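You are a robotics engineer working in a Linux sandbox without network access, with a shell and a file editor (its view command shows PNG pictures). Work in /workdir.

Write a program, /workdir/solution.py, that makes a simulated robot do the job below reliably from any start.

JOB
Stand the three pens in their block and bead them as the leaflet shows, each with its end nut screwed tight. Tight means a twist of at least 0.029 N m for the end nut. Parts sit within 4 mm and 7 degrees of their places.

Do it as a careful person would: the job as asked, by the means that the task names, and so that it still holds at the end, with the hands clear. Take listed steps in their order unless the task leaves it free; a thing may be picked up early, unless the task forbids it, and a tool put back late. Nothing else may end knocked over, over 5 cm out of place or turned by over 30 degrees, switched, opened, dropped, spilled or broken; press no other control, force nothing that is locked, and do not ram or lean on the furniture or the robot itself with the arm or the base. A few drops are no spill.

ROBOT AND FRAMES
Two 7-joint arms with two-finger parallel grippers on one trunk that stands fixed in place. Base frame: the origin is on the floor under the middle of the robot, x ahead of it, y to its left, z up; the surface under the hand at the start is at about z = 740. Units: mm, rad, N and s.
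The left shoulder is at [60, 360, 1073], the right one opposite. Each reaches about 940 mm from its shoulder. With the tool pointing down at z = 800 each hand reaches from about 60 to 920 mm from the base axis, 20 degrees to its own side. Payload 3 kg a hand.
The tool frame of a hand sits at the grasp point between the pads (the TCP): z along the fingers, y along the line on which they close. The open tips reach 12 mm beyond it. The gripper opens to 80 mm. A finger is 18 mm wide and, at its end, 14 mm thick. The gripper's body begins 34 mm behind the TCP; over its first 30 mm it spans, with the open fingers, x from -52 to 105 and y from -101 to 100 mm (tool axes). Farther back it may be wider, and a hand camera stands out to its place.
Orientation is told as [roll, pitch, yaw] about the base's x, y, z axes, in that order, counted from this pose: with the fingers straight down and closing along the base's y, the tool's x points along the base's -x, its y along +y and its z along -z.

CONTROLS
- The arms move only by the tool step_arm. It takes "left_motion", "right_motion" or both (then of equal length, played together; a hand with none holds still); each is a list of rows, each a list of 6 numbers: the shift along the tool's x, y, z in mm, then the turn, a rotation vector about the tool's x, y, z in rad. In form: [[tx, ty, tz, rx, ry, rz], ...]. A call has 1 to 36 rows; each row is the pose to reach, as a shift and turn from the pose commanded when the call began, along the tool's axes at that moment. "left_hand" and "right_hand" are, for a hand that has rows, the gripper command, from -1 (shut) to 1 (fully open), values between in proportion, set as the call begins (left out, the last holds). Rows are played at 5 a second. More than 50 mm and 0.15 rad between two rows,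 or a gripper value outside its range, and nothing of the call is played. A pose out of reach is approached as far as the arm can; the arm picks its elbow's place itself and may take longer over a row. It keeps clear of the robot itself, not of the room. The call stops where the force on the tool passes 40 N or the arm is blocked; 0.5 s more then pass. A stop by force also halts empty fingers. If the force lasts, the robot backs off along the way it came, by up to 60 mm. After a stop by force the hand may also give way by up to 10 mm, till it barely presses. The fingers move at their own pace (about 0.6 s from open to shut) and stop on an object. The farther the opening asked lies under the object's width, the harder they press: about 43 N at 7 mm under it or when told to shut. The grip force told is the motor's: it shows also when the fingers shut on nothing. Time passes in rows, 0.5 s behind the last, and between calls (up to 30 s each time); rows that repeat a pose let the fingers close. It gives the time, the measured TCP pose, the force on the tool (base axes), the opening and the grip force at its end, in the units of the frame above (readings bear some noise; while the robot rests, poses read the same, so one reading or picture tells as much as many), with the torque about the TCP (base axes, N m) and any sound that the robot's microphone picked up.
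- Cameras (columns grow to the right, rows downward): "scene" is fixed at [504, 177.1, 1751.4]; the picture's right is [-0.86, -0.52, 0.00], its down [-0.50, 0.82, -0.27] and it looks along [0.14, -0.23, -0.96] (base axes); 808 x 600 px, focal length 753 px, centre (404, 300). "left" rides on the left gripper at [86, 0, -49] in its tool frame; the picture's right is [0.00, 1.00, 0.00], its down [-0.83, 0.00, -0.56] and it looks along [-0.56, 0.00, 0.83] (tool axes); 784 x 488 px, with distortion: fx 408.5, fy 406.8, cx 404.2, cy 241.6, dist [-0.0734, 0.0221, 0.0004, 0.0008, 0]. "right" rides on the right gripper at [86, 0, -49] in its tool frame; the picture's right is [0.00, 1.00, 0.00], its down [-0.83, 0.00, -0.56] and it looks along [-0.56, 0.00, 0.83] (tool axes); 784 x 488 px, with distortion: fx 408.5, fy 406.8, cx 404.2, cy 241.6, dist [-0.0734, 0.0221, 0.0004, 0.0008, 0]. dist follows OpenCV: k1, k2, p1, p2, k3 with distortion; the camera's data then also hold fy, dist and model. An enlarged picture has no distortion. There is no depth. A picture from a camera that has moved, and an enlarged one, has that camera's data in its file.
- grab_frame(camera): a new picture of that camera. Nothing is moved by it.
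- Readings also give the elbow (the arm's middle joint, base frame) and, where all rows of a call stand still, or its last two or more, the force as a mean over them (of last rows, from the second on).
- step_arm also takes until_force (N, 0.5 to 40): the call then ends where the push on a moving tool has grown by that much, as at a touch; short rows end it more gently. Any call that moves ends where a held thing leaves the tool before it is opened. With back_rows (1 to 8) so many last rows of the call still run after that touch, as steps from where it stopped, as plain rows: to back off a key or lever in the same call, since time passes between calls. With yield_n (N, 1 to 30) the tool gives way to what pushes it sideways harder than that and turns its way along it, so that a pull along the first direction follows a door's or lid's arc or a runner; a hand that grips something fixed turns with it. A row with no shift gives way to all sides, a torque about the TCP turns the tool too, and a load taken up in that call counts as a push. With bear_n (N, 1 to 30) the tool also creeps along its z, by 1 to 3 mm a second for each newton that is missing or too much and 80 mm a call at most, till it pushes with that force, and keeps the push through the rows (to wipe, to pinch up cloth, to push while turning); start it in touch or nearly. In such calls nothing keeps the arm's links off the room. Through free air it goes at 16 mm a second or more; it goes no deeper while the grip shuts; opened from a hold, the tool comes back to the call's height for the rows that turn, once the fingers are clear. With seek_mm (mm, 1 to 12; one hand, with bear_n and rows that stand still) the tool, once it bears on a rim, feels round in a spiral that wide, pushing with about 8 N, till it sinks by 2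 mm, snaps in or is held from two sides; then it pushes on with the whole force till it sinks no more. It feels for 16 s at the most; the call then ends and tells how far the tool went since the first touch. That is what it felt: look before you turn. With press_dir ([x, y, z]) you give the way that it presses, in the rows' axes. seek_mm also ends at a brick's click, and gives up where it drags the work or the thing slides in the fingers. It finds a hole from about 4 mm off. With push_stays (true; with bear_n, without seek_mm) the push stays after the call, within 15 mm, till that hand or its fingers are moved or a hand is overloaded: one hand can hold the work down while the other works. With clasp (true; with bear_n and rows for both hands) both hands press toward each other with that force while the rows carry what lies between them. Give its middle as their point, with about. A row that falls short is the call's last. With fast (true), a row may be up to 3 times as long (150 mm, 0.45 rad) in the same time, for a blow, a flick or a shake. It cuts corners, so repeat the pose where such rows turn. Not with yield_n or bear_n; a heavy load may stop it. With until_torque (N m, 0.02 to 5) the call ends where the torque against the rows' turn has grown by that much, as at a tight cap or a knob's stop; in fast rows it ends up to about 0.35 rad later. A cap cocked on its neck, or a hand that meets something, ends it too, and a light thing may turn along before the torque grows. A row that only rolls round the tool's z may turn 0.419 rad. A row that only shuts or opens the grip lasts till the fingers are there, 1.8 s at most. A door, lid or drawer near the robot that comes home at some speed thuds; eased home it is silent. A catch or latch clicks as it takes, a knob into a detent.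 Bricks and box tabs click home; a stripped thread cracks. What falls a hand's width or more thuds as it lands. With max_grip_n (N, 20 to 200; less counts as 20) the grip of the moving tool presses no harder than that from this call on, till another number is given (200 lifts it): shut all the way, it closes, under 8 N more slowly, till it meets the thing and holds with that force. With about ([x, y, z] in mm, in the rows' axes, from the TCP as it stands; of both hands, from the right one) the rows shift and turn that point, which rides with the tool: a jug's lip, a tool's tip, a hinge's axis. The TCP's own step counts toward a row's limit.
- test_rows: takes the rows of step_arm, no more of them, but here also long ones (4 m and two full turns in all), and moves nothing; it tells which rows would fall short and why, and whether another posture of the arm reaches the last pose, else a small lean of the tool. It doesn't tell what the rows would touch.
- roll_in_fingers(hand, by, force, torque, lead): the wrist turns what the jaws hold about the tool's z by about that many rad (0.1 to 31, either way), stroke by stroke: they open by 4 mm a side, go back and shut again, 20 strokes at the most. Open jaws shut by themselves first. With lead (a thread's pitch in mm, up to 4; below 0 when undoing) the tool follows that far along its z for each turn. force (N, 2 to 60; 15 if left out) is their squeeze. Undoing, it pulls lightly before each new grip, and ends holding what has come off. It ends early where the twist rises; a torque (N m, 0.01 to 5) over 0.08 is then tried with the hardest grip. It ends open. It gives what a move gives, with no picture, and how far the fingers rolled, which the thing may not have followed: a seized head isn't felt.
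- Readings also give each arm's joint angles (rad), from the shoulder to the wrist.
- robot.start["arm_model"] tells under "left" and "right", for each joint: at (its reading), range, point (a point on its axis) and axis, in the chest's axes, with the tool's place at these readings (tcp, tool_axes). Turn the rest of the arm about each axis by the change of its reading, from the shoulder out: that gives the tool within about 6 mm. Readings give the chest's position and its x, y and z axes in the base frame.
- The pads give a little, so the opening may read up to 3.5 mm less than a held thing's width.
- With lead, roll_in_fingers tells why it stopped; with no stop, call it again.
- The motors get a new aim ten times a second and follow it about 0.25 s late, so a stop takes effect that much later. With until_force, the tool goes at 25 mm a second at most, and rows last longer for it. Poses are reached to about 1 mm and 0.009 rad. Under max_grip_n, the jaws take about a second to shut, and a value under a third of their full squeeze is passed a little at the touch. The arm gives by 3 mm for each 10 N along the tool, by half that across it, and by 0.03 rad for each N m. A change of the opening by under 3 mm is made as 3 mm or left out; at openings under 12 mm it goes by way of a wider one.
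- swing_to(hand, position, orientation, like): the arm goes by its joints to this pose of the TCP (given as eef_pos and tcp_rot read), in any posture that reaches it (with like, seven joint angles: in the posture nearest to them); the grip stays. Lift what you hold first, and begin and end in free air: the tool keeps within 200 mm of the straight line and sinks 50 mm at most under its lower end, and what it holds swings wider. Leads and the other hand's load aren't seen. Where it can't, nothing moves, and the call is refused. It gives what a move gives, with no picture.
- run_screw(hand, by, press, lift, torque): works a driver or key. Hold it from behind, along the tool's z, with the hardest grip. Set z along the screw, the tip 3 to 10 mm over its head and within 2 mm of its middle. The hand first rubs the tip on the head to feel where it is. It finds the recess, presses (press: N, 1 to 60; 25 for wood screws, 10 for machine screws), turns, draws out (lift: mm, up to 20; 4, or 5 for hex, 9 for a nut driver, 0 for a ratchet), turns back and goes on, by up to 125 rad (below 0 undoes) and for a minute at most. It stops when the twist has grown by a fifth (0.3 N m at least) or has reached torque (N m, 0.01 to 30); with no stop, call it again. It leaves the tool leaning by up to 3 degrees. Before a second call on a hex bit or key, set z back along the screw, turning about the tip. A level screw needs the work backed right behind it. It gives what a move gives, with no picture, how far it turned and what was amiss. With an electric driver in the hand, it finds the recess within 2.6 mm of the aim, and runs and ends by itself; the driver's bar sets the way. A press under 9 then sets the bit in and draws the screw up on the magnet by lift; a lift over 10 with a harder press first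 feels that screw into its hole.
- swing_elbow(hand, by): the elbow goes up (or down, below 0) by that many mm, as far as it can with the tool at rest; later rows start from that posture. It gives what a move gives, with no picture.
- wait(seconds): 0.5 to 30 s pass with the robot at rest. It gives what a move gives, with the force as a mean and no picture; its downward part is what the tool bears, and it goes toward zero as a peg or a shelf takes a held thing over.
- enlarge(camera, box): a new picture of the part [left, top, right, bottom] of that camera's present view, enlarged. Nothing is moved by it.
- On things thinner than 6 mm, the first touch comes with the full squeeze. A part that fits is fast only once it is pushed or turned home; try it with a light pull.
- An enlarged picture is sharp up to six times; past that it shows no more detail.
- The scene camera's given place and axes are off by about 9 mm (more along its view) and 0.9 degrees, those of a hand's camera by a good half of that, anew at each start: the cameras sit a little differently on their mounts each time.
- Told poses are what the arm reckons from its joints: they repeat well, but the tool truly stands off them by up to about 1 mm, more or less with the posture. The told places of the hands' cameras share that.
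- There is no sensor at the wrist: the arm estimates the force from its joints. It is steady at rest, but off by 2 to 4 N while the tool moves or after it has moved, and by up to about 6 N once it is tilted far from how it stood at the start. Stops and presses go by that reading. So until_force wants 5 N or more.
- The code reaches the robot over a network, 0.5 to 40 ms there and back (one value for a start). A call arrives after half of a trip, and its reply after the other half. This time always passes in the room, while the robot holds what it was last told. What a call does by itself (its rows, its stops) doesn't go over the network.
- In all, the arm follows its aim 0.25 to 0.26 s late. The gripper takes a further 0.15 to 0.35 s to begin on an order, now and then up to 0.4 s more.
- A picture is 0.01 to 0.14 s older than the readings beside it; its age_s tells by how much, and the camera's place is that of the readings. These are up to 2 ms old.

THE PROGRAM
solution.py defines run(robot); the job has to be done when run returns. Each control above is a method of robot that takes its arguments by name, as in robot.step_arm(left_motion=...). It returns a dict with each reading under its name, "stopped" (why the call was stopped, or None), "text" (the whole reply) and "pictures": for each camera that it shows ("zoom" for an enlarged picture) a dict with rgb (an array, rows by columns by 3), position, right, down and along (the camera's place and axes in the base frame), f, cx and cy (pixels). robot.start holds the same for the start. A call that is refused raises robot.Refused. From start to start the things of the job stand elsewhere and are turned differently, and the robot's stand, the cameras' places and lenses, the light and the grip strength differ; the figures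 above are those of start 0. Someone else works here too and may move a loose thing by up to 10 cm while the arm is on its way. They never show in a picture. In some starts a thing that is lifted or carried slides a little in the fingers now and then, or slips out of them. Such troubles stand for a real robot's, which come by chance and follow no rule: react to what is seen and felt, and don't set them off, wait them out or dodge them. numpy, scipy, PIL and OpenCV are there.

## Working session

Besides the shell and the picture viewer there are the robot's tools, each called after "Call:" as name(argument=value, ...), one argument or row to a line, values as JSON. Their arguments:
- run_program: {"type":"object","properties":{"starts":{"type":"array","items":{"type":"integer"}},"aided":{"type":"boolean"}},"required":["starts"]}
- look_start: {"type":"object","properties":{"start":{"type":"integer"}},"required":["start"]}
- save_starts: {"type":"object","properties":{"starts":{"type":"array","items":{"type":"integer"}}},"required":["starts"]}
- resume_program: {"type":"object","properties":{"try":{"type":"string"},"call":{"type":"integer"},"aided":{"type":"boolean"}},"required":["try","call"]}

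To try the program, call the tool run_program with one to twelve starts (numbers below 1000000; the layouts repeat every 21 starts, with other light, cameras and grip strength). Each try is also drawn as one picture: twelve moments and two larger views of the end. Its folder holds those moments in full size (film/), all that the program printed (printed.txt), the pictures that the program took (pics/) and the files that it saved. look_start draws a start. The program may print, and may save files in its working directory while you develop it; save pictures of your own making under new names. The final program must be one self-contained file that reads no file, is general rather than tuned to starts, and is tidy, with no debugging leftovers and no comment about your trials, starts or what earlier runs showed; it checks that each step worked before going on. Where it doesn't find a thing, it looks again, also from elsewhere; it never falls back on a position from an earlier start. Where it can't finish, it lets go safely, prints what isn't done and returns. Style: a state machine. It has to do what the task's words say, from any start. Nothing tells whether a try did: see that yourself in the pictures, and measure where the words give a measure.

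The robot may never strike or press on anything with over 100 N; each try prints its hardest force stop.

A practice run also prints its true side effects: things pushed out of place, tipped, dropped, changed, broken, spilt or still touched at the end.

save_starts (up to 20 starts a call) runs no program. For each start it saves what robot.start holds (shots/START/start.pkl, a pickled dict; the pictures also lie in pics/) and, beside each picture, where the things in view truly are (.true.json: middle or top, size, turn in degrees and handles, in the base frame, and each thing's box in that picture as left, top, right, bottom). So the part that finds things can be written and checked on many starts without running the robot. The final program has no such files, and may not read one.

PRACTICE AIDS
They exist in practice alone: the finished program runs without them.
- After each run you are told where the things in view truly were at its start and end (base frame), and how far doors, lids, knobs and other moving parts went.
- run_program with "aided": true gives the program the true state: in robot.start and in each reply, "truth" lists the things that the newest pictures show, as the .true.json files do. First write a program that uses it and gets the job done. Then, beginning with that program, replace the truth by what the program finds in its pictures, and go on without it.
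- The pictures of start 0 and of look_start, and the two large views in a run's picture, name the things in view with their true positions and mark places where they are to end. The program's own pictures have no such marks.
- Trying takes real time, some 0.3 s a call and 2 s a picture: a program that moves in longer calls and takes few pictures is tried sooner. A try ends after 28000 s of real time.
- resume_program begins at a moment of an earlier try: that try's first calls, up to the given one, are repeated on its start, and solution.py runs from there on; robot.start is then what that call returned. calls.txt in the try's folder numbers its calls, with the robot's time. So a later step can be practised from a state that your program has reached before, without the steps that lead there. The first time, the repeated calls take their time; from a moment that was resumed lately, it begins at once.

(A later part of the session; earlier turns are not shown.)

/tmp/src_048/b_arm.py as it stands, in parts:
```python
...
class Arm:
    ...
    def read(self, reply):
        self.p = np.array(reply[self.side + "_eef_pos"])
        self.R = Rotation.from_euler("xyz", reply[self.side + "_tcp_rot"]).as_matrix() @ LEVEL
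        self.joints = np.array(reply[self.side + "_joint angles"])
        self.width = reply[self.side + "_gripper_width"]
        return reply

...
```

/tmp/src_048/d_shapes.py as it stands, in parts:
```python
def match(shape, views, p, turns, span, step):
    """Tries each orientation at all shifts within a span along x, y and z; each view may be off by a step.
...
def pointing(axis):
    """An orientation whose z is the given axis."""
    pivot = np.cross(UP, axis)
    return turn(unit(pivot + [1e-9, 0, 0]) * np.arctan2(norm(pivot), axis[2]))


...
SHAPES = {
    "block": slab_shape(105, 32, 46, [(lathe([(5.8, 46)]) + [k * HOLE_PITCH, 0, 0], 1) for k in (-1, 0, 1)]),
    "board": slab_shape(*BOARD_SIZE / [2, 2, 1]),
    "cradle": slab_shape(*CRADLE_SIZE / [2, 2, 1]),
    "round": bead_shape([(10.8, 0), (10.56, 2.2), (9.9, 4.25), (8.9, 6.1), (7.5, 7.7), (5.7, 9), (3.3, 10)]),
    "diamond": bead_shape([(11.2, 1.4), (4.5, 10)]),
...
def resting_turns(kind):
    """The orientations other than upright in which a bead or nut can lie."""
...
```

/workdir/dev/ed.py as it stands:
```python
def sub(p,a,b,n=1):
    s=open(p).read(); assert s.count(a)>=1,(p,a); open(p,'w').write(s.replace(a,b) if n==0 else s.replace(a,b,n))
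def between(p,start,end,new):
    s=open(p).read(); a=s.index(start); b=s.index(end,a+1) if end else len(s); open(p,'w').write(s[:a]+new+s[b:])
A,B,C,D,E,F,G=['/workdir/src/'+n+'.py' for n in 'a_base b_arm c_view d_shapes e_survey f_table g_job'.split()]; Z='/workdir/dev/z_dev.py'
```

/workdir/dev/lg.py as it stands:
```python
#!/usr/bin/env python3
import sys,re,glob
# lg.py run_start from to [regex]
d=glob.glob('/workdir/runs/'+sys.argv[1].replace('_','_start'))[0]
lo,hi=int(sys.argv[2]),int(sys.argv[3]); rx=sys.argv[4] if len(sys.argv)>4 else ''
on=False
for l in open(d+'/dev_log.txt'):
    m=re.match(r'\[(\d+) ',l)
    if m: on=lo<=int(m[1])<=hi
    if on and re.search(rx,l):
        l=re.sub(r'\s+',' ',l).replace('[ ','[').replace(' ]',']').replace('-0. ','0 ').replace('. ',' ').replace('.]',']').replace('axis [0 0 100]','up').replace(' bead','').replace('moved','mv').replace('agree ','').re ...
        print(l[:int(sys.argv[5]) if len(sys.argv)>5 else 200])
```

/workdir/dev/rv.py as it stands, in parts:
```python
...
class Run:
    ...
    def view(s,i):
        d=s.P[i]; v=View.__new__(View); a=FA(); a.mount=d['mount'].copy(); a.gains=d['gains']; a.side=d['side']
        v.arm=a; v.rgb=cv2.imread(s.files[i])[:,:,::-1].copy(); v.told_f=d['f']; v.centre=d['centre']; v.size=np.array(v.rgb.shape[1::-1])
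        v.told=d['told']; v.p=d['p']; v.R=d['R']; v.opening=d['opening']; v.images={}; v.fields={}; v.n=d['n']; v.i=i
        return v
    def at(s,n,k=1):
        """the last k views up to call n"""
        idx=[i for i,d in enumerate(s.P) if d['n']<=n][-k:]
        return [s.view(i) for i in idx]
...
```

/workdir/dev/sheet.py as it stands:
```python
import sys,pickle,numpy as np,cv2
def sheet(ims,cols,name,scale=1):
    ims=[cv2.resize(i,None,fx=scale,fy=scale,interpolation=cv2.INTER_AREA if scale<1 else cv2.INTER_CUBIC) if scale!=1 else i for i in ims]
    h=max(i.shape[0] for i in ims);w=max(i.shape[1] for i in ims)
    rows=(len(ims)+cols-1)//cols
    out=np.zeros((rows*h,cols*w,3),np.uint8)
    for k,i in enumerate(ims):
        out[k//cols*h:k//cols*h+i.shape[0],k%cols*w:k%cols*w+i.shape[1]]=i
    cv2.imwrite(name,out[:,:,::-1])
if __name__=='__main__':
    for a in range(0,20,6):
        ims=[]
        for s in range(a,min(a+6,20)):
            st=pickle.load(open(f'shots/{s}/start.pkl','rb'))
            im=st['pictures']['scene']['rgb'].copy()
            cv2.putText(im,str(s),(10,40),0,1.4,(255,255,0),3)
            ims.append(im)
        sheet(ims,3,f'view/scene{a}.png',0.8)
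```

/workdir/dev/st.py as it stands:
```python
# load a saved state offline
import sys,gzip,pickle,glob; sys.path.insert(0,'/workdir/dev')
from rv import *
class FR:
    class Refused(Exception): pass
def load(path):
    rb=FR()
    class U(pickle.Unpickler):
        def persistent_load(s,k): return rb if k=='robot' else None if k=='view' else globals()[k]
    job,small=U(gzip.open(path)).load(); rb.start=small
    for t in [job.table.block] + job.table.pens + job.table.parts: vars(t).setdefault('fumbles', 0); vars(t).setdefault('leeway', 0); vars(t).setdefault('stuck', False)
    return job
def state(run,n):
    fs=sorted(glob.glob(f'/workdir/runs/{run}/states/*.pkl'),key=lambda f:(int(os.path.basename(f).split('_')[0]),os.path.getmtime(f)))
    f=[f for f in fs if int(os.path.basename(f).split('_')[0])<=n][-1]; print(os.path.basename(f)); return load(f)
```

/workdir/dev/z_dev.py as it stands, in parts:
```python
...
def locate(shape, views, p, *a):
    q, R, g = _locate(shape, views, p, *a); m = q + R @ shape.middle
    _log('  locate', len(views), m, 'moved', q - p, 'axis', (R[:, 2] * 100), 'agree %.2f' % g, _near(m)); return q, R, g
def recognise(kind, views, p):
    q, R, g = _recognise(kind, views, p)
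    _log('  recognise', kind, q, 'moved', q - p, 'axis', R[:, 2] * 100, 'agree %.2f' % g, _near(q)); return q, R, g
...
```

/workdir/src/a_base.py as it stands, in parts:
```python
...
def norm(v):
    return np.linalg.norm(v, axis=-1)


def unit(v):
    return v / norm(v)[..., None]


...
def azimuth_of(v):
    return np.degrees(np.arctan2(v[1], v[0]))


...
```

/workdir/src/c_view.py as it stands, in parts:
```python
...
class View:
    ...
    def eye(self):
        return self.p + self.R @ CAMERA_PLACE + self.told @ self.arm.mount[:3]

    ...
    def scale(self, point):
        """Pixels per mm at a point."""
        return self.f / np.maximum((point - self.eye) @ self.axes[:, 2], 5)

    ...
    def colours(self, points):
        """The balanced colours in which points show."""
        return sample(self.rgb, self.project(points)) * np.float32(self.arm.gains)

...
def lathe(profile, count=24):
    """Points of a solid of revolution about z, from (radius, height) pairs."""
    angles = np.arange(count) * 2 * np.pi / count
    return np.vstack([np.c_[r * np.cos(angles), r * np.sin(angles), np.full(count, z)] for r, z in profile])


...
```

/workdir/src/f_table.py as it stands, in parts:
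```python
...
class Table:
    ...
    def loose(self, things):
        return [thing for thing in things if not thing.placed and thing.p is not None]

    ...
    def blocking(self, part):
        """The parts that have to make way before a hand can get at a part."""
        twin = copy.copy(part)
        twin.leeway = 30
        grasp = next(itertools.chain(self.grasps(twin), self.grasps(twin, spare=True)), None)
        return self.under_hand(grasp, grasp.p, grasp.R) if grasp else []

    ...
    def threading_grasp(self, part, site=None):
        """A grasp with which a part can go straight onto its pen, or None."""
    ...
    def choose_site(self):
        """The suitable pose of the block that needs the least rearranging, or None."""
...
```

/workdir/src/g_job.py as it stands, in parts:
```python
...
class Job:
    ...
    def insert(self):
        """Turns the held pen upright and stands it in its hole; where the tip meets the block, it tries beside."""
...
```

View /workdir/view/a.png

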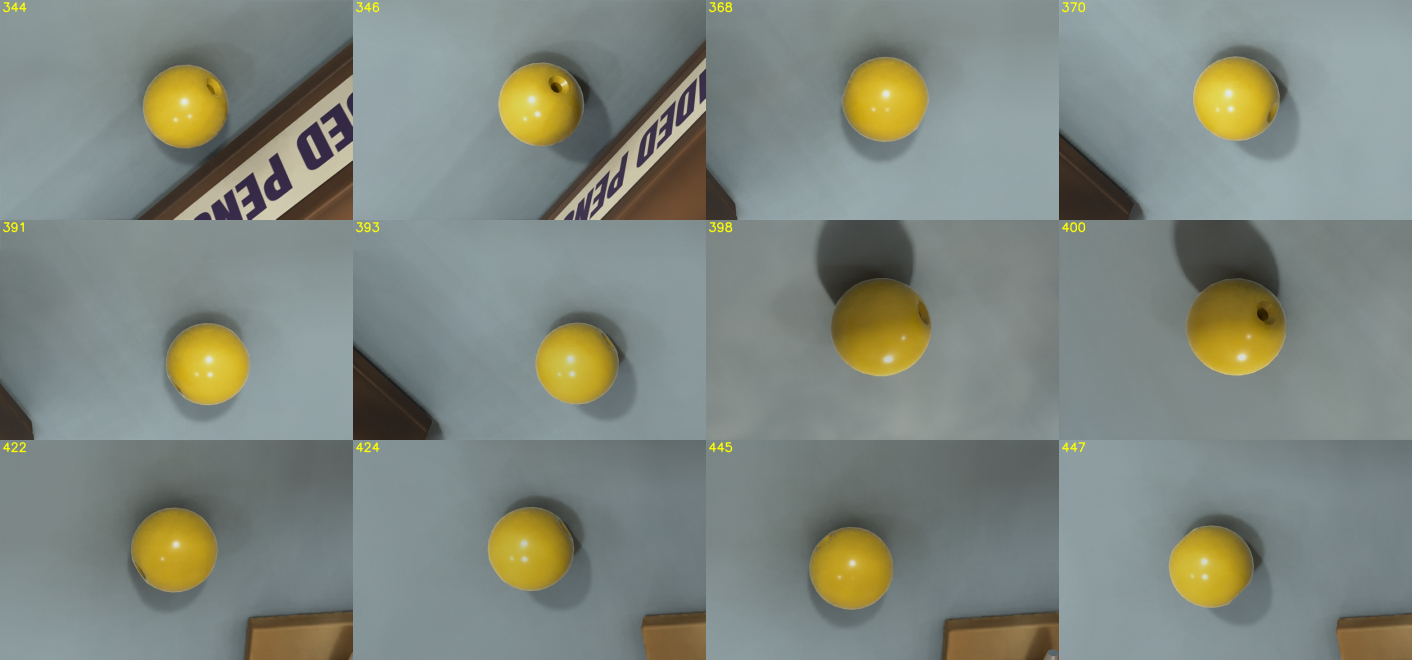

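```bash
cd /workdir; sed -n 1,80p src/c_view.py; cat > dev/rounds.py <<'E'
import glob,re,os,numpy as np,pickle
out=[]
for f in sorted(glob.glob('/workdir/runs/0[2-5]*_start*/dev_log.txt')):
    d=os.path.dirname(f)
    if not os.path.exists(d+'/pics.pkl') or not os.path.isdir(d+'/pics'): continue
    for l in open(f):
        m=re.match(r'\[(\d+) \d+s\]\s+recognise round \[(.*?)\] moved \[(.*?)\] axis \[(.*?)\] agree (\S+) \| (\w+ round) bead err \[(.*?)\] tilt (\d+)',l)
        if m:
            p,mv,ax,err=(np.array(m[i].split(),float) for i in (2,3,4,7))
            if np.linalg.norm(err)<5 and float(m[5])>0.6:
                t=int(m[8]); t=min(t,180-t); e=np.degrees(np.arccos(min(1,abs(ax[2])/100)))
                out.append((os.path.basename(d),int(m[1]),p,mv,ax,float(m[5]),m[6],t,e))
pickle.dump(out,open('/tmp/rounds.pkl','wb'))
print(len(out), sum(o[7]>8 for o in out))
for o in out:
    if abs(o[7]-o[8])>10: print(o[0],o[1],o[6],'true',o[7],'est',round(o[8]),o[4],o[5])
E
python3 dev/rounds.py
```

```text
# ---------------------------------------------------------------------------------------------- pictures

class View:
    """A picture together with the pose of the hand that took it."""

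    def __init__(self, picture, arm):
        self.arm, self.rgb, self.told_f = arm, picture["rgb"], picture["f"]
        self.centre = np.array([picture["cx"], picture["cy"]]) - 0.5
        self.size = np.array(self.rgb.shape[1::-1])
        self.told = Rotation.from_matrix(np.c_[picture["right"], picture["down"], picture["along"]]).as_matrix()
        self.p, self.R, self.opening = arm.p, self.told @ CAMERA_AXES.T, arm.width
        self.images, self.fields = {}, {}

    @property
    def f(self):
        return self.told_f * (1 + self.arm.mount[6])

    @property
    def axes(self):
        return self.told @ turn(self.arm.mount[3:6])

    @property
    def eye(self):
        return self.p + self.R @ CAMERA_PLACE + self.told @ self.arm.mount[:3]

    def project(self, points):
        seen = (points - self.eye) @ self.axes
        return seen[..., :2] / np.maximum(seen[..., 2:], 5) * self.f + self.centre

    def onto(self, pixels, z):
        """Where the rays of pixels meet the height z."""
        rays = np.insert((pixels - self.centre) / self.f, 2, 1, axis=-1) @ self.axes.T
        return self.eye + rays * ((z - self.eye[2]) / rays[..., 2:])

    def scale(self, point):
        """Pixels per mm at a point."""
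        return self.f / np.maximum((point - self.eye) @ self.axes[:, 2], 5)

    def shows(self, points):
        """Which points lie inside the picture and not behind the hand's own fingers."""
        pixels = self.project(points)
        free = ((pixels > 4) & (pixels < self.size - 4)).all(axis=-1)
        eye, local = (self.eye - self.p) @ self.R, (points - self.p) @ self.R
        for x in (11.0, 0.0, -11.0):
            share = (x - eye[0]) / np.minimum(local[..., :1] - eye[0], -1e-6)
            cross = eye + share * (local - eye)
            beside = np.abs(cross[..., 1]) - self.opening / 2
            free &= ~((share[..., 0] < 1) & (cross[..., 2] < 15) & (beside > -3) & (beside < 23 - 0.5 * cross[..., 2]))
        return free

    def colours(self, points):
        """The balanced colours in which points show."""
        return sample(self.rgb, self.project(points)) * np.float32(self.arm.gains)

    def image(self, blur):
        """The picture on a scale of even noise, blurred by about so many pixels."""
        blur = 2 ** (round(2 * np.log2(max(blur, 0.7))) / 2)
        if blur not in self.images:
            self.images[blur] = cv2.GaussianBlur(np.sqrt(self.rgb + np.float32(4)), (0, 0), blur)
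        return self.images[blur]

    def edge_field(self, blur):
        """Per pixel, the doubled angle of the edge there as a vector of length 0 (no edge) to 1."""
        blur = 2 ** (round(2 * np.log2(max(blur, 0.7))) / 2)
        if blur not in self.fields:
            dx, dy = (cv2.Sobel(self.image(blur), cv2.CV_32F, k, 1 - k) for k in (1, 0))
            xx, yy, xy = (cv2.transform(a * b, np.ones((1, 3))) for a, b in ((dx, dx), (dy, dy), (dx, dy)))
            floor = 6 * np.median((xx + yy)[::4, ::4]) + 0.5 / blur ** 2
            self.fields[blur] = np.float32(np.dstack([xx - yy, 2 * xy]) / (xx + yy + floor)[..., None])
        return self.fields[blur]


def sample(image, pixels):
    """Values of an image at an array of pixel positions."""
    count = pixels.size // 2
    flat = np.zeros((count // 1024 + 1, 1024, 2), np.float32)
    flat.reshape(-1, 2)[:count] = pixels.reshape(-1, 2)
    values = cv2.remap(image, flat, None, cv2.INTER_LINEAR, borderMode=cv2.BORDER_REPLICATE)
486 41
027_start10 160 white round true 40 est 84 [70.7 69.9 10.8] 0.85
027_start10 318 white round true 40 est 81 [81.1 56.5 15. ] 0.85
034_start76 126 green round true 73 est 37 [-60.2  -2.3  79.8] 0.69
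042_start73 159 white round true 40 est 75 [91.2 31.3 26.7] 0.85
054_start115 177 white round true 40 est 81 [80.7 56.8 16. ] 0.85
056_start131 339 orange round true 0 est 73 [ 93.7 -18.8  29.5] 0.77
056_start133 370 yellow round true 73 est 36 [-58.3   0.2  81.2] 0.82
056_start133 424 yellow round true 73 est 39 [-62.5   0.3  78.1] 0.84
056_start133 447 yellow round true 73 est 37 [-60.4  -1.7  79.7] 0.81
056_start133 504 yellow round true 73 est 35 [-57.   -4.1  82. ] 0.78
```

```bash
cd /workdir; cat > dev/rounds2.py <<'E'
import sys,copy; sys.path.insert(0,'/workdir/dev')
from rv import *
from multiprocessing import Pool
cases=pickle.load(open('/tmp/rounds.pkl','rb'))
cases=[c for i,c in enumerate(cases) if c[7]>8 or abs(c[7]-c[8])>10 or i%4==0]
def matt(view,p,mm):
    twin=copy.copy(view); k=2*int(mm*view.scale(p)[()]/2)+1
    twin.rgb=cv2.morphologyEx(view.rgb,cv2.MORPH_OPEN,cv2.getStructuringElement(cv2.MORPH_ELLIPSE,(k,k)))
    twin.images,twin.fields={}, {}
    return twin
def one(c):
    cv2.setNumThreads(1)
    try:
        r=Run(c[0]); vs=r.at(c[1],2)
    except Exception as e: return None
    res=[]
    for mm in (0,3.5,5):
        ws=[matt(v,c[2],mm) for v in vs] if mm else vs
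        p,R,a=recognise('round',ws,c[2]-c[3])
        res.append((round(np.degrees(np.arccos(min(1,abs(R[2,2]))))),round(azimuth_of(R[:,2])),round(a,2),round(float(norm(p-c[2])),1),round(max(abs(unit(v.eye-p)@R[:,2]) for v in vs),2)))
    return c,res
with Pool(2) as P: R_=[x for x in P.map(one,cases) if x]
for c,res in R_:
    if c[7]>8 or any(abs(r[0]-c[7])>8 for r in res): print(c[0][:3]+c[0][9:],c[1],c[6][:3],'T',c[7],*[' '.join(map(str,r))+' |' for r in res])
up=[res for c,res in R_ if c[7]<=8]
print(len(up),[ (np.mean([r[k][2] for r in up]).round(3),np.min([r[k][2] for r in up]),np.max([r[k][3] for r in up])) for k in range(3)])
E
time python3 dev/rounds2.py
```

```text
0205 441 whi T 0 0 -124 0.92 0.0 0.81 | 0 -21 0.89 0.1 0.81 | 76 8 0.83 0.2 0.35 |
0206 164 whi T 0 0 153 0.9 0.1 0.81 | 0 -153 0.89 0.1 0.81 | 74 8 0.86 0.2 0.3 |
02516 154 whi T 0 0 44 0.91 0.0 0.8 | 0 3 0.89 0.0 0.8 | 77 8 0.84 0.1 0.36 |
02519 156 whi T 73 81 3 0.85 0.0 0.43 | 76 6 0.89 0.1 0.35 | 76 5 0.89 0.1 0.35 |
02519 206 whi T 0 0 9 0.91 0.1 0.82 | 0 -4 0.89 0.1 0.82 | 76 9 0.86 0.2 0.32 |
02710 160 whi T 40 84 45 0.85 0.0 0.5 | 79 29 0.85 0.0 0.41 | 74 20 0.88 0.1 0.31 |
02710 318 whi T 40 81 36 0.85 0.1 0.45 | 81 35 0.85 0.1 0.46 | 76 17 0.84 0.1 0.33 |
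02710 347 whi T 39 40 -50 0.89 0.0 0.63 | 80 34 0.84 0.2 0.44 | 80 34 0.83 0.2 0.45 |
02713 127 gre T 73 74 104 0.88 0.1 0.43 | 78 100 0.81 0.4 0.33 | 73 104 0.82 0.2 0.43 |
02713 158 whi T 0 0 -75 0.95 0.1 0.81 | 0 -49 0.9 0.0 0.81 | 76 -14 0.83 0.2 0.36 |
02713 341 gre T 73 73 -153 0.83 0.0 0.81 | 73 -153 0.79 0.1 0.81 | 73 -153 0.77 0.1 0.81 |
02716 154 whi T 0 0 37 0.91 0.1 0.81 | 0 -4 0.89 0.1 0.81 | 77 6 0.83 0.2 0.36 |
0272 147 whi T 0 0 21 0.93 0.1 0.82 | 0 30 0.89 0.1 0.82 | 78 27 0.85 0.2 0.37 |
02813 647 yel T 73 73 -172 0.94 0.1 0.79 | 73 -172 0.89 0.1 0.78 | 83 44 0.86 0.2 0.48 |
02918 172 whi T 0 0 40 0.93 0.0 0.8 | 0 0 0.89 0.1 0.8 | 74 21 0.84 0.2 0.33 |
0294 163 whi T 0 0 -31 0.93 0.0 0.8 | 0 -10 0.9 0.1 0.8 | 76 7 0.82 0.2 0.38 |
03467 163 whi T 0 0 -151 0.92 0.0 0.8 | 0 -94 0.89 0.0 0.8 | 75 8 0.88 0.2 0.36 |
03468 154 whi T 0 0 -171 0.91 0.0 0.81 | 0 -150 0.89 0.0 0.81 | 76 8 0.85 0.2 0.36 |
03475 147 whi T 0 0 -62 0.92 0.1 0.8 | 0 -47 0.89 0.1 0.8 | 74 22 0.85 0.3 0.33 |
03476 126 gre T 73 37 -178 0.69 0.1 1.0 | 40 -180 0.66 0.4 0.99 | 73 105 0.74 0.2 0.44 |
03476 257 gre T 73 35 -179 0.73 0.1 1.0 | 38 -178 0.71 0.2 1.0 | 72 53 0.85 0.2 0.29 |
03476 264 gre T 73 74 52 0.87 0.0 0.56 | 74 53 0.8 0.1 0.55 | 74 53 0.79 0.2 0.55 |
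03476 321 gre T 73 73 -148 0.85 0.0 0.79 | 73 -147 0.77 0.2 0.79 | 73 -148 0.75 0.2 0.79 |
03476 346 gre T 73 73 -170 0.9 0.1 0.78 | 73 -170 0.84 0.2 0.78 | 73 -170 0.82 0.1 0.78 |
03876 134 gre T 73 73 106 0.85 0.0 0.45 | 75 106 0.73 0.1 0.43 | 83 109 0.76 0.1 0.35 |
03876 140 gre T 73 74 105 0.86 0.1 0.46 | 79 101 0.71 0.2 0.36 | 79 101 0.7 0.2 0.36 |
03876 147 gre T 73 73 105 0.89 0.0 0.6 | 74 105 0.76 0.0 0.59 | 74 105 0.77 0.0 0.59 |
03876 273 gre T 73 73 105 0.9 0.2 0.52 | 40 173 0.79 0.6 0.99 | 73 104 0.9 0.2 0.52 |
03876 280 gre T 73 74 105 0.86 0.1 0.75 | 73 105 0.8 0.3 0.75 | 74 105 0.77 0.3 0.74 |
04264 167 whi T 0 0 -51 0.92 0.0 0.81 | 0 -35 0.89 0.1 0.81 | 78 -18 0.83 0.3 0.4 |
04273 159 whi T 40 75 19 0.85 0.1 0.31 | 75 20 0.85 0.0 0.32 | 75 19 0.85 0.0 0.32 |
04273 166 whi T 40 39 -15 0.87 0.0 0.99 | 40 -15 0.84 0.0 0.99 | 39 -15 0.8 0.1 0.99 |
04282 156 whi T 73 76 7 0.86 0.1 0.35 | 76 7 0.88 0.1 0.36 | 77 7 0.88 0.1 0.37 |
04282 163 whi T 73 75 -4 0.83 0.0 0.76 | 73 -158 0.73 0.3 0.33 | 73 -158 0.67 0.2 0.33 |
04286 155 whi T 0 0 65 0.93 0.1 0.81 | 0 28 0.9 0.0 0.81 | 73 19 0.89 0.2 0.31 |
048102 161 whi T 0 0 -139 0.94 0.1 0.8 | 0 -70 0.9 0.1 0.8 | 78 25 0.83 0.1 0.4 |
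048103 166 whi T 73 79 7 0.85 0.1 0.4 | 78 6 0.88 0.0 0.39 | 79 6 0.88 0.0 0.4 |
048103 173 whi T 73 73 -4 0.88 0.1 0.79 | 73 -4 0.76 0.1 0.79 | 77 -98 0.72 0.1 0.28 |
048110 162 whi T 0 0 139 0.9 0.1 0.81 | 0 -178 0.89 0.1 0.81 | 74 6 0.9 0.0 0.31 |
054112 151 whi T 0 0 153 0.93 0.0 0.81 | 0 -123 0.88 0.0 0.81 | 73 20 0.89 0.2 0.31 |
054115 177 whi T 40 81 35 0.85 0.1 0.47 | 72 20 0.85 0.1 0.31 | 73 19 0.85 0.1 0.31 |
054115 184 whi T 40 40 -14 0.86 0.1 0.96 | 40 -14 0.81 0.1 0.96 | 40 -14 0.79 0.1 0.96 |
054118 134 gre T 73 75 105 0.86 0.0 0.42 | 40 -180 0.68 0.5 1.0 | 82 107 0.77 0.1 0.34 |
054118 140 gre T 73 73 105 0.85 0.0 0.47 | 74 106 0.73 0.1 0.47 | 74 106 0.73 0.1 0.46 |
054118 147 gre T 73 73 105 0.9 0.1 0.6 | 74 105 0.8 0.1 0.59 | 74 105 0.8 0.1 0.59 |
054118 280 gre T 73 83 -82 0.87 0.1 0.31 | 73 -165 0.85 0.3 0.79 | 73 -165 0.82 0.3 0.8 |
054118 287 gre T 73 73 -166 0.91 0.1 0.53 | 72 -165 0.88 0.1 0.55 | 70 -166 0.86 0.1 0.56 |
054120 152 whi T 0 0 155 0.92 0.1 0.8 | 0 -13 0.89 0.1 0.8 | 78 28 0.85 0.3 0.41 |
054122 139 yel T 0 0 5 0.93 0.1 0.79 | 0 -11 0.9 0.1 0.79 | 73 -34 0.89 0.2 0.31 |
056124 162 whi T 73 76 6 0.85 0.1 0.35 | 76 6 0.88 0.2 0.36 | 76 5 0.88 0.2 0.35 |
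056124 169 whi T 73 74 -4 0.84 0.1 0.78 | 74 -4 0.74 0.0 0.78 | 84 -83 0.68 0.2 0.34 |
056131 339 ora T 0 73 -11 0.77 0.0 0.3 | 77 -7 0.76 1.6 0.36 | 81 17 0.79 0.9 0.45 |
056132 176 whi T 0 0 -88 0.91 0.1 0.81 | 0 -156 0.9 0.0 0.81 | 75 9 0.85 0.2 0.31 |
056133 151 whi T 0 0 -111 0.93 0.0 0.82 | 0 -15 0.89 0.0 0.82 | 80 34 0.85 0.2 0.42 |
056133 346 yel T 73 73 118 0.93 0.0 0.76 | 74 118 0.91 0.0 0.76 | 74 118 0.9 0.1 0.75 |
056133 370 yel T 73 41 -180 0.85 0.1 0.99 | 39 179 0.83 0.1 0.99 | 76 -5 0.91 0.3 0.33 |
056133 393 yel T 73 79 14 0.9 0.1 0.43 | 74 -13 0.87 0.1 0.33 | 74 -13 0.87 0.1 0.34 |
056133 400 yel T 73 74 -67 0.9 0.1 0.71 | 74 -67 0.89 0.0 0.71 | 74 -68 0.87 0.0 0.71 |
056133 424 yel T 73 39 -180 0.84 0.0 0.98 | 40 180 0.82 0.1 0.98 | 76 -4 0.88 0.1 0.32 |
056133 447 yel T 73 37 -177 0.8 0.1 0.99 | 39 -180 0.81 0.1 0.99 | 75 42 0.97 0.1 0.27 |
056133 504 yel T 73 35 -176 0.78 0.0 0.99 | 77 40 0.94 0.3 0.33 | 77 40 0.94 0.3 0.33 |
056133 1104 ora T 39 39 -128 0.91 0.0 0.98 | 39 -128 0.9 0.1 0.98 | 39 -127 0.87 0.6 0.98 |
056135 623 whi T 73 74 114 0.92 0.1 0.66 | 76 6 0.87 0.2 0.37 | 76 6 0.88 0.2 0.37 |
111 [(np.float64(0.898), np.float64(0.77), np.float64(0.1)), (np.float64(0.885), np.float64(0.76), np.float64(1.6)), (np.float64(0.861), np.float64(0.78), np.float64(0.9))]
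real	6m39.718s
user	12m42.534s
sys	0m18.944s
```

```bash
cd /workdir; cat > dev/rounds3.py <<'E'
import sys,copy; sys.path.insert(0,'/workdir/dev')
from rv import *
cases=pickle.load(open('/tmp/rounds.pkl','rb'))
up=[]
for c in cases:
    try: r=Run(c[0]); vs=r.at(c[1],2)
    except Exception as e: continue
    p,ax=c[2],unit(c[4]); res=[]
    for v in vs:
        f=unit(v.eye-p)@ax; a=ax*np.sign(f); R=pointing(a)
        if abs(f)>0.5:
            inner=v.colours(p+lathe([(0.3,8.9),(1,8.9)],8)@R.T).sum(1); ring=v.colours(p+lathe([(4.5,9.7)],16)@R.T).sum(1)
            res.append((round(abs(f),2),round(float(inner.mean()/np.median(ring)),2)))
    if c[7]>8 or abs(c[7]-c[8])>10: print(c[0],c[1],c[6][:3],c[7],round(c[8]),[(float(a),b) for a,b in res])
    else: up.append((c[6],min(b for a,b in res) if res else -1,max(b for a,b in res) if res else -1,c[0],c[1]))
for col in sorted({u[0] for u in up}):
    x=np.array([u[1:3] for u in up if u[0]==col]); print(col,len(x),np.percentile(x[:,0],[0,50,90,100]),np.percentile(x[:,1],[0,50,90,100]))
E
time python3 dev/rounds3.py
```

```text
025_start19 156 whi 73 81 []
027_start10 160 whi 40 84 []
027_start10 318 whi 40 81 []
027_start10 347 whi 39 40 [(0.63, 0.37)]
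027_start13 127 gre 73 74 []
027_start13 341 gre 73 73 [(0.81, 0.32), (0.68, 0.43)]
028_start13 647 yel 73 73 [(0.69, 0.43), (0.79, 0.45)]
034_start76 126 gre 73 37 [(0.94, 1.96), (1.0, 1.6)]
034_start76 257 gre 73 73 []
034_start76 264 gre 73 74 [(0.56, 0.2), (0.55, 0.18)]
034_start76 321 gre 73 73 [(0.79, 0.36), (0.68, 0.39)]
034_start76 346 gre 73 73 [(0.78, 0.35), (0.73, 0.42)]
038_start76 134 gre 73 73 []
038_start76 140 gre 73 74 []
038_start76 147 gre 73 73 [(0.6, 0.15)]
038_start76 273 gre 73 73 [(0.52, 0.51)]
038_start76 280 gre 73 74 [(0.75, 0.22), (0.74, 0.24)]
042_start73 159 whi 40 75 []
042_start73 166 whi 40 39 [(0.82, 0.3), (0.99, 0.49)]
042_start82 156 whi 73 76 []
042_start82 163 whi 73 76 [(0.66, 0.47), (0.76, 0.33)]
048_start103 166 whi 73 79 []
048_start103 173 whi 73 73 [(0.7, 0.37), (0.79, 0.33)]
054_start115 177 whi 40 81 []
054_start115 184 whi 40 40 [(0.7, 0.34), (0.96, 0.36)]
054_start118 134 gre 73 75 []
054_start118 140 gre 73 73 []
054_start118 147 gre 73 73 [(0.6, 0.14)]
054_start118 280 gre 73 83 []
054_start118 287 gre 73 72 [(0.56, 0.34)]
056_start124 162 whi 73 76 []
056_start124 169 whi 73 74 [(0.68, 0.35), (0.78, 0.33)]
056_start131 339 ora 0 73 []
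056_start133 346 yel 73 73 [(0.51, 0.69), (0.76, 0.43)]
056_start133 370 yel 73 36 [(0.99, 1.31), (0.95, 1.23)]
056_start133 393 yel 73 77 []
056_start133 400 yel 73 74 [(0.71, 0.31)]
056_start133 424 yel 73 39 [(0.98, 1.34), (0.96, 1.3)]
056_start133 447 yel 73 37 [(0.99, 1.34), (0.95, 1.23)]
056_start133 504 yel 73 35 [(0.99, 1.27), (0.95, 1.16)]
056_start133 1104 ora 39 39 [(0.98, 0.53), (0.8, 0.43)]
056_start135 623 whi 73 74 [(0.66, 0.67)]
green round 122 [0.16 0.22 0.25 0.29] [0.21 0.3  0.37 0.47]
orange round 92 [0.22 0.28 0.33 0.35] [0.25 0.35 0.4  0.74]
white round 101 [0.3  0.37 0.42 0.45] [0.38 0.45 0.49 0.55]
yellow round 129 [0.25 0.32 0.36 0.38] [0.32 0.4  0.44 0.54]
real	0m29.811s
user	0m26.441s
sys	0m1.673s
```

```bash
cd /workdir; python3 - <<'E'
import sys; sys.path.insert(0,'dev')
from ed import *
s=open(D).read()
i=s.index('def recognise(kind, views, p):')
s=s[:i]+'''def shines(view, p, R):
    """Whether what is taken for a bead's hole faces the camera and is brighter than the bead: a glint."""
    facing = unit(view.eye - p) @ R[:, 2]
    hole, around = (view.colours(p + np.sign(facing) * lathe([ring], 12) @ R.T) for ring in ((0.7, 8.9), (4.5, 9.7)))
    return abs(facing) > 0.6 and hole.mean() > np.median(around.mean(axis=1))


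def recognise(kind, views, near):
    """The pose of a bead or nut near a place, however it lies, and its agreement."""
    shape, turns = SHAPES[kind], [np.eye(3)] + resting_turns(kind)
    near, _, _ = match(shape, views, near, turns[:1] + turns[1::1 if kind == "nut" else 9], (11, 11, 8), shape.step)
    for _ in range(4):
        p, R, _ = match(shape, views, near, turns, (1.2, 1.2, 1.6), 0.45)
        swivel = [0, 0, 0] if R[2, 2] > 0.99 else [0, 0, 0.2] if kind == "nut" else [0.1, 0.1, 0.1]
        p, R, agreement = locate(shape, views, p, [R], (0, 0, 0), [1, 1, 2] + swivel)
        if kind != "round" or not any(shines(view, p, R) for view in views):
            break
        turns = [Q for Q in turns if abs(Q[:, 2] @ R[:, 2]) < 0.93]
    return p, R, agreement
'''
open(D,'w').write(s)
E
cat > dev/rounds2.py <<'E'
import sys,copy; sys.path.insert(0,'/workdir/dev')
from rv import *
from multiprocessing import Pool
cases=pickle.load(open('/tmp/rounds.pkl','rb'))
cases=[c for i,c in enumerate(cases) if c[7]>8 or abs(c[7]-c[8])>10 or i%8==0]
def one(c):
    cv2.setNumThreads(1)
    try:
        r=Run(c[0]); vs=r.at(c[1],2)
    except Exception as e: return None
    p,R,a=recognise('round',vs,c[2]-c[3])
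    return c,(round(np.degrees(np.arccos(min(1,abs(R[2,2]))))),round(azimuth_of(R[:,2])),round(a,2),round(float(norm(p-c[2])),1),round(max(abs(unit(v.eye-p)@R[:,2]) for v in vs),2))
with Pool(2) as P: R_=[x for x in P.map(one,cases) if x]
for c,r in R_:
    if abs(r[0]-c[7])>8 or abs(c[8]-c[7])>8: print(c[0],c[1],c[6][:3],'T',c[7],'old',round(c[8]),*r)
print(len(R_))
E
python3 dev/rounds2.py; python3 dev/lg.py 056_133 100 1250 "(rec \w+.*white diamond)|fetch white dia|SETBACK" 150;  python3 dev/lg.py 056_131 0 400 "fit|SETBACK|Not found|orange|miss" 150 | head -70
```

```text
025_start19 156 whi T 73 old 81 81 3 0.85 0.0 0.43
027_start10 160 whi T 40 old 84 84 45 0.85 0.0 0.5
027_start10 318 whi T 40 old 81 81 36 0.85 0.1 0.45
034_start76 126 gre T 73 old 37 73 105 0.85 0.3 0.44
042_start73 159 whi T 40 old 75 75 19 0.85 0.1 0.31
054_start115 177 whi T 40 old 81 81 35 0.85 0.1 0.47
054_start118 280 gre T 73 old 83 83 -82 0.87 0.1 0.31
056_start131 339 ora T 0 old 73 73 -11 0.77 0.0 0.3
056_start133 370 yel T 73 old 36 69 58 0.97 0.3 0.29
056_start133 424 yel T 73 old 39 78 -19 0.91 0.1 0.4
056_start133 447 yel T 73 old 37 75 42 0.97 0.1 0.28
056_start133 504 yel T 73 old 35 74 41 0.98 0.1 0.29
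96
[206 254s] fetch white diamond left [621.9 158 753.5] [240 0] off [0 0 1.7] 
[299 388s] SETBACK the left arm did not get to [636 38 822]: stopped in row 7 (left hand): the held thing left the tool; the commanded pose is now the
[459 596s] SETBACK the yellow round does not sit well in the fingers 
[504 652s] fetch white diamond left [585 260.1 753.5] [165 0] off [0 0 2] 
[526 680s] fetch white diamond left [584.7 260 753.5] [165 0] off [0 0 1.3] 
[546 704s] fetch white diamond left [585.5 259.9 753.5] [165 0] off [0 0 1.1] 
[566 730s] fetch white diamond left [585.2 259.1 753.5] [165 0] off [0 0 1.6] 
[585 754s] fetch white diamond left [584.3 259.7 753.5] [165 0] off [0 0 1.2] 
[619 803s] SETBACK the left arm did not get to [636 38 822]: stopped in row 5 (left hand): the held thing left the tool; the commanded pose is now the
[893 1174s] SETBACK the white round does not go onto the rod 
[1054 1368s] SETBACK the orange round does not go onto the rod 
[1185 1536s] fetch white diamond left [584.5 260.2 753.5] [165 0] off [0 0 1.7] 
[1244 1604s] SETBACK there is no way to take hold of the next thing 
[45 57s] fit 7 [722.1 -42.2 740.1] mv [0.1 7.8 0.1] az -4.6 share 0.73 [3.6 1.9 -4.7 7.9 6.9 -0.5 2.9] 
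[88 116s] fit 9 [727.6 -246.1 739.7] mv [5.6 -0.1 -0.3] az -90.0 share 0.63 [-5.4 4.2 5.8 -3.7 10 1.9 -2.1] 
[88 116s] SETBACK the pictures of the board do not 
[147 195s] fit 9 [727.6 -246.2 740.9] mv [5.6 -0.2 0.9] az -90.0 share 0.64 [-5.2 6 4.9 -0.4 9.2 1.8 -3] 
[147 195s] SETBACK the pictures of the board do not 
[206 274s] fit 9 [727.6 -245.9 740.7] mv [5.6 0.1 0.7] az -89.9 share 0.64 [-5.3 5.5 4.2 -1.7 10.2 2.1 -0] 
[206 274s] SETBACK the pictures of the board do not 
[264 352s] fit 9 [727.9 -246.2 739.9] mv [5.9 -0.2 -0.1] az -90.0 share 0.68 [-5.2 5.2 5 -1.6 8.6 2.5 -0.4] 
[264 352s] fit 6 [728 -246.4 740] mv [0 -0.4 0] az -90.0 share 0.82 
[264 352s] fit 6 [663.7 292.1 740] mv [-0.3 0.1 0] az 78.8 share 0.85 
[269 362s] fit 2 [721.6 -41.2 739.4] mv [0.6 2.8 -0.6] az -4.7 share 0.64 
[339 450s] loc 2 [844.3 -366.8 751.3] mv [0.7 0 -0.1] axis [93.7 -18.8 29.5] 0.77 | orange round err [-1.7 -0.8 1.3] t 0 
[339 450s] rec round [844.3 -366.8 751.3] mv [2.3 -2.8 -1.7] axis [93.7 -18.8 29.5] 0.77 | orange round err [-1.7 -0.8 1.3] t 0 
[346 461s] loc 2 [844 -366.5 750.6] mv [0.1 -0.1 -0.2] up 0.95 | orange round err [-2 -0.5 0.6] t 0 
[346 461s] rec round [844 -366.5 750.6] mv [-0.3 0.3 -0.6] up 0.95 | orange round err [-2 -0.5 0.6] t 0 
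```

```bash
cd /workdir; grep -h -E "fit [0-9]+ .*share [0-9.]+ \[" runs/0[3-5]*/dev_log.txt | sed -E 's/.*\[([0-9]+) [0-9]+s\].*fit ([0-9]+) .*share ([0-9.]+) .*/\1 \2 \3/' | awk '{k=($1<60)?"block":"board"; print k,$3}' | sort | uniq -c | awk '{printf "%s:%s x%s, ",$2,$3,$1}'; echo; cat > /tmp/t.py <<'E'
import sys; sys.path.insert(0,'dev')
from st import *
job=load('runs/056_start133/states/526_choose.pkl'); t=job.table
t.site=t.choose_site(); print(t.site[0])
parts=t.loose(t.parts)
aw=[p for p in parts if not t.threading_grasp(p,t.site)]
print([(str(p),p.p.round(),p.moves) for p in aw]); print([[str(b) for b in t.blocking(p)] for p in aw])
E
python3 /tmp/t.py; python3 dev/rv.py 056_start131 3 0.4 88:9
```

```text
block:0.67 x1, block:0.70 x1, block:0.71 x4, block:0.72 x3, block:0.73 x3, block:0.74 x2, block:0.75 x10, block:0.76 x8, block:0.77 x5, block:0.78 x6, block:0.79 x11, block:0.80 x5, block:0.81 x1, block:0.82 x1, block:0.83 x1, board:0.63 x1, board:0.64 x2, board:0.68 x1, board:0.77 x3, board:0.78 x1, board:0.79 x1, board:0.81 x2, board:0.82 x2, board:0.83 x4, board:0.84 x3, board:0.85 x10, board:0.86 x10, board:0.87 x7, board:0.88 x9, board:0.89 x6, board:0.90 x1, board:0.92 x1, board:0.93 x1, 
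[636.  38. 740.]
[('yellow round bead', array([673., 309., 752.]), 6)]
[['white diamond bead']]
```

View /workdir/view/a.png

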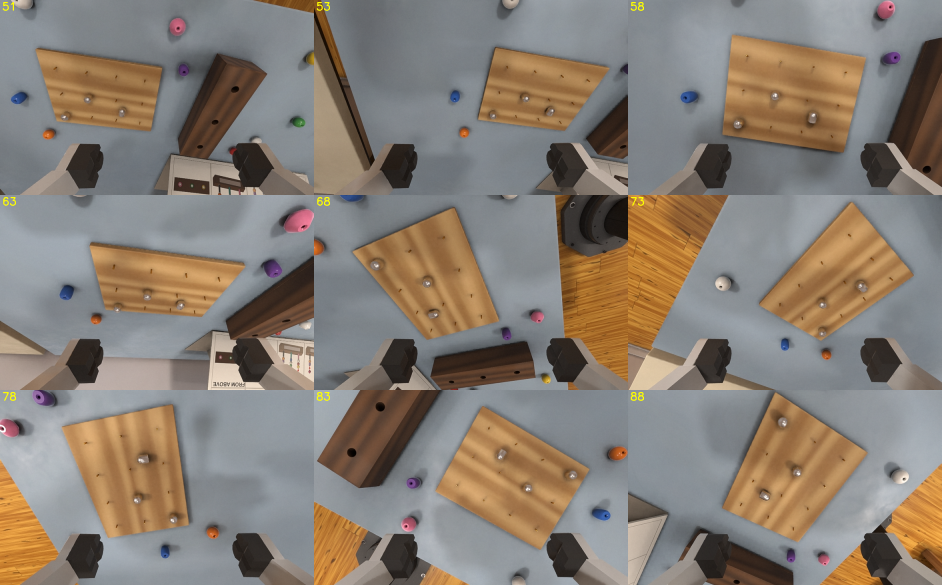

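```bash
cd /workdir; cat runs/056_start131/printed.txt | head -30; python3 dev/lg.py 056_131 264 700 "rec nut|survey|SETBACK" 150 | head -60
```

```text
Setback in calibrate: the pictures of the bead board do not agree
Setback in calibrate: the pictures of the bead board do not agree
Setback in calibrate: the pictures of the bead board do not agree
Setback in set_down: the right arm did not get to [ 698. -234.  809.]: stopped in row 7 (right hand): the held thing left the tool; the commanded pose is now the measured one
Not found: the steel nut
Not found: the steel nut
Not found: the steel nut
Setback in lift: the right arm did not get to [721. -43. 806.]: stopped in row 3 (right hand): the held thing left the tool; the commanded pose is now the measured one
The pink pen stands.
Setback in insert: the left arm did not get to [709. 432. 807.]: stopped in row 3 (left hand): the held thing left the tool; the commanded pose is now the measured one
The teal pen stands.
Setback in insert: the black pen is not between the fingers
The black pen stands.
The white round bead is on the pink pen.
The blue barrel bead is on the teal pen.
The orange round bead is on the black pen.
The red diamond bead is on the pink pen.
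The white diamond bead is on the teal pen.
The purple barrel bead is on the black pen.
The yellow round bead is on the pink pen.
The green round bead is on the teal pen.
The pink diamond bead is on the black pen.
The steel nut is on the pink pen.
The steel nut is on the teal pen.
The steel nut is on the black pen.
The nut on the pink pen is tight.
The nut on the teal pen is tight.
The nut on the black pen is tight.
The three pens are beaded and their nuts are tight.
[444 582s] SETBACK the right arm did not get to [698 -234 809]: stopped in row 7 (right hand): the held thing left the tool; the commanded pose is now
[451 591s] survey 
[503 662s] survey 
[576 770s] survey 
[646 874s] survey 
```

```bash
cd /workdir; python3 dev/lg.py 056_131 400 720 "rec|fetch|survey|set_down|nut" 150 | grep -v " loc " | head -50; python3 - <<'E'
import sys; sys.path.insert(0,'dev')
from rv import *
r=Run('056_start131'); print([(d['n'],d['side'][0]) for d in r.P if 440<d['n']<720])
E
```

```text
[404 532s] rec diamond [746.8 97.7 750.3] mv [0.9 -1.4 -0.4] up 0.89 | red diamond err [-1.2 -1.3 0.3] t 0 
[404 532s] fetch yellow round left [595 88.6 753.5] [150 0] off [0 0 2.5] 
[415 545s] set_down yellow round left [594.8 88.8 753.3] [150.2 -0.2] off [-0.1 0 2.2] 
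[426 560s] rec round [584.3 338.9 751.1] mv [0.1 -1 -0.2] up 0.92 | yellow round err [-1.7 -1.1 1.1] t 0 
[426 560s] fetch steel nut right [747.7 -210.7 764.2] [177.9 -25] off [1.8 0 8.1] 
[442 579s] set_down steel nut right [744.5 -211.8 764.1] [177.8 -25] off [1.6 0 8.2] 
[444 582s] recover 
[451 591s] survey 
[496 652s] rec nut [886.8 -70.3 761] mv [10.8 7.7 8] axis [0.9 100 0] 0.38 | pen block err [163.8 -28.3 -2] t 0 
[503 662s] rec nut [872.3 -41.7 744.9] mv [-3.7 12.3 -8.1] axis [-13.7 -99.1 0] 0.31 | pen block err [149.3 0.3 -18.1] t 0 
[503 662s] survey 
[550 736s] rec nut [978.2 111.7 758.3] mv [12.2 -4.3 5.3] axis [-17.6 -98.4 -0] 0.31 | white diamond err [179.2 11.7 8.3] t 0 
[560 749s] rec nut [881.9 -79.6 755.9] mv [1.9 4.4 2.9] axis [7.6 99.7 0] 0.33 | pen block err [158.9 -37.6 -7.1] t 0 
[570 764s] rec nut [962.3 140.3 747.7] mv [-3.7 4.3 -5.3] axis [-28.3 -95.9 0] 0.39 | white diamond err [163.3 40.3 -2.3] t 0 
[576 770s] rec nut [908.7 165.9 762.5] mv [6.7 3.9 9.5] axis [-14.1 -99 0] 0.39 | white diamond err [109.7 65.9 12.5] t 0 
[576 770s] survey 
[622 843s] rec nut [892.1 4 760.4] mv [12.1 12 7.4] axis [-11.6 -99.3 0] 0.32 | white diamond err [93.1 -96 10.4] t 0 
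[628 849s] rec nut [874.8 -32.1 743] mv [-3.2 -4.1 -10] axis [-22.9 -97.4 0] 0.29 | white diamond err [75.8 -132.1 -7] t 0 
[637 861s] rec nut [892.3 14.1 753.5] mv [12.3 6.1 0.5] axis [-23.6 -97.2 -0] 0.27 | white diamond err [93.3 -85.9 3.5] t 0 
[646 874s] rec nut [873.3 -41 743] mv [-4.7 5 -10] axis [-8.8 -99.6 0] 0.30 | pen block err [150.3 1 -20] t 0 
[646 874s] survey 
[692 944s] rec nut [718.5 -260.1 756.4] mv [-1.5 -2.1 3.4] axis [-53.7 -84.4 0] 0.77 | end nut err [-2.5 -1.1 2.4] t 90 
[692 944s] fetch steel nut right [711.7 -256.9 763.5] [155.2 -16] off [-5.2 0 8.9] 
[707 964s] set_down steel nut right [710.2 -256.4 763.3] [155.1 -16.2] off [-5.2 0 8.7] 
[719 980s] rec nut [613.5 -204.3 747.4] mv [1 -1.8 -1.2] axis [-44.7 -89.5 0] 0.74 | end nut err [-1.5 -1.3 1.4] t 90 
[719 980s] fetch steel nut right [612.7 -206 756.2] [243.5 -25] off [1.9 0 8.8] 
[(441, 'r'), (442, 'r'), (454, 'r'), (456, 'r'), (458, 'r'), (463, 'l'), (465, 'l'), (467, 'l'), (472, 'r'), (474, 'r'), (479, 'l'), (481, 'l'), (483, 'l'), (485, 'l'), (487, 'l'), (489, 'l'), (494, 'r'), (496, 'r'), (501, 'r'), (503, 'r'), (508, 'r'), (510, 'r'), (512, 'r'), (517, 'l'), (519, 'l'), (521, 'l'), (526, 'r'), (528, 'r'), (533, 'l'), (535, 'l'), (537, 'l'), (539, 'l'), (541, 'l'), (543, 'l'), (548, 'l'), (550, 'l'), (558, 'r'), (560, 'r'), (568, 'l'), (570, 'l'), (574, 'l'), (576, 'l'), (582, 'r'), (584, 'r'), (586, 'r'), (590, 'l'), (592, 'l'), (594, 'l'), (599, 'r'), (601, 'r'), (606, 'l'), (608, 'l'), (610, 'l'), (612, 'l'), (614, 'l'), (616, 'l'), (620, 'r'), (622, 'r'), (626, 'r'), (628, 'r'), (635, 'l'), (637, 'l'), (644, 'r'), (646, 'r'), (651, 'r'), (653, 'r'), (655, 'r'), (660, 'l'), (662, 'l'), (664, 'l'), (669, 'r'), (671, 'r'), (676, 'l'), (678, 'l'), (680, 'l'), (682, 'l'), (684, 'l'), (686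, 'l'), (690, 'r'), (692, 'r'), (698, 'r'), (700, 'r'), (704, 'r'), (706, 'r'), (707, 'r'), (717, 'r'), (719, 'r')]
```

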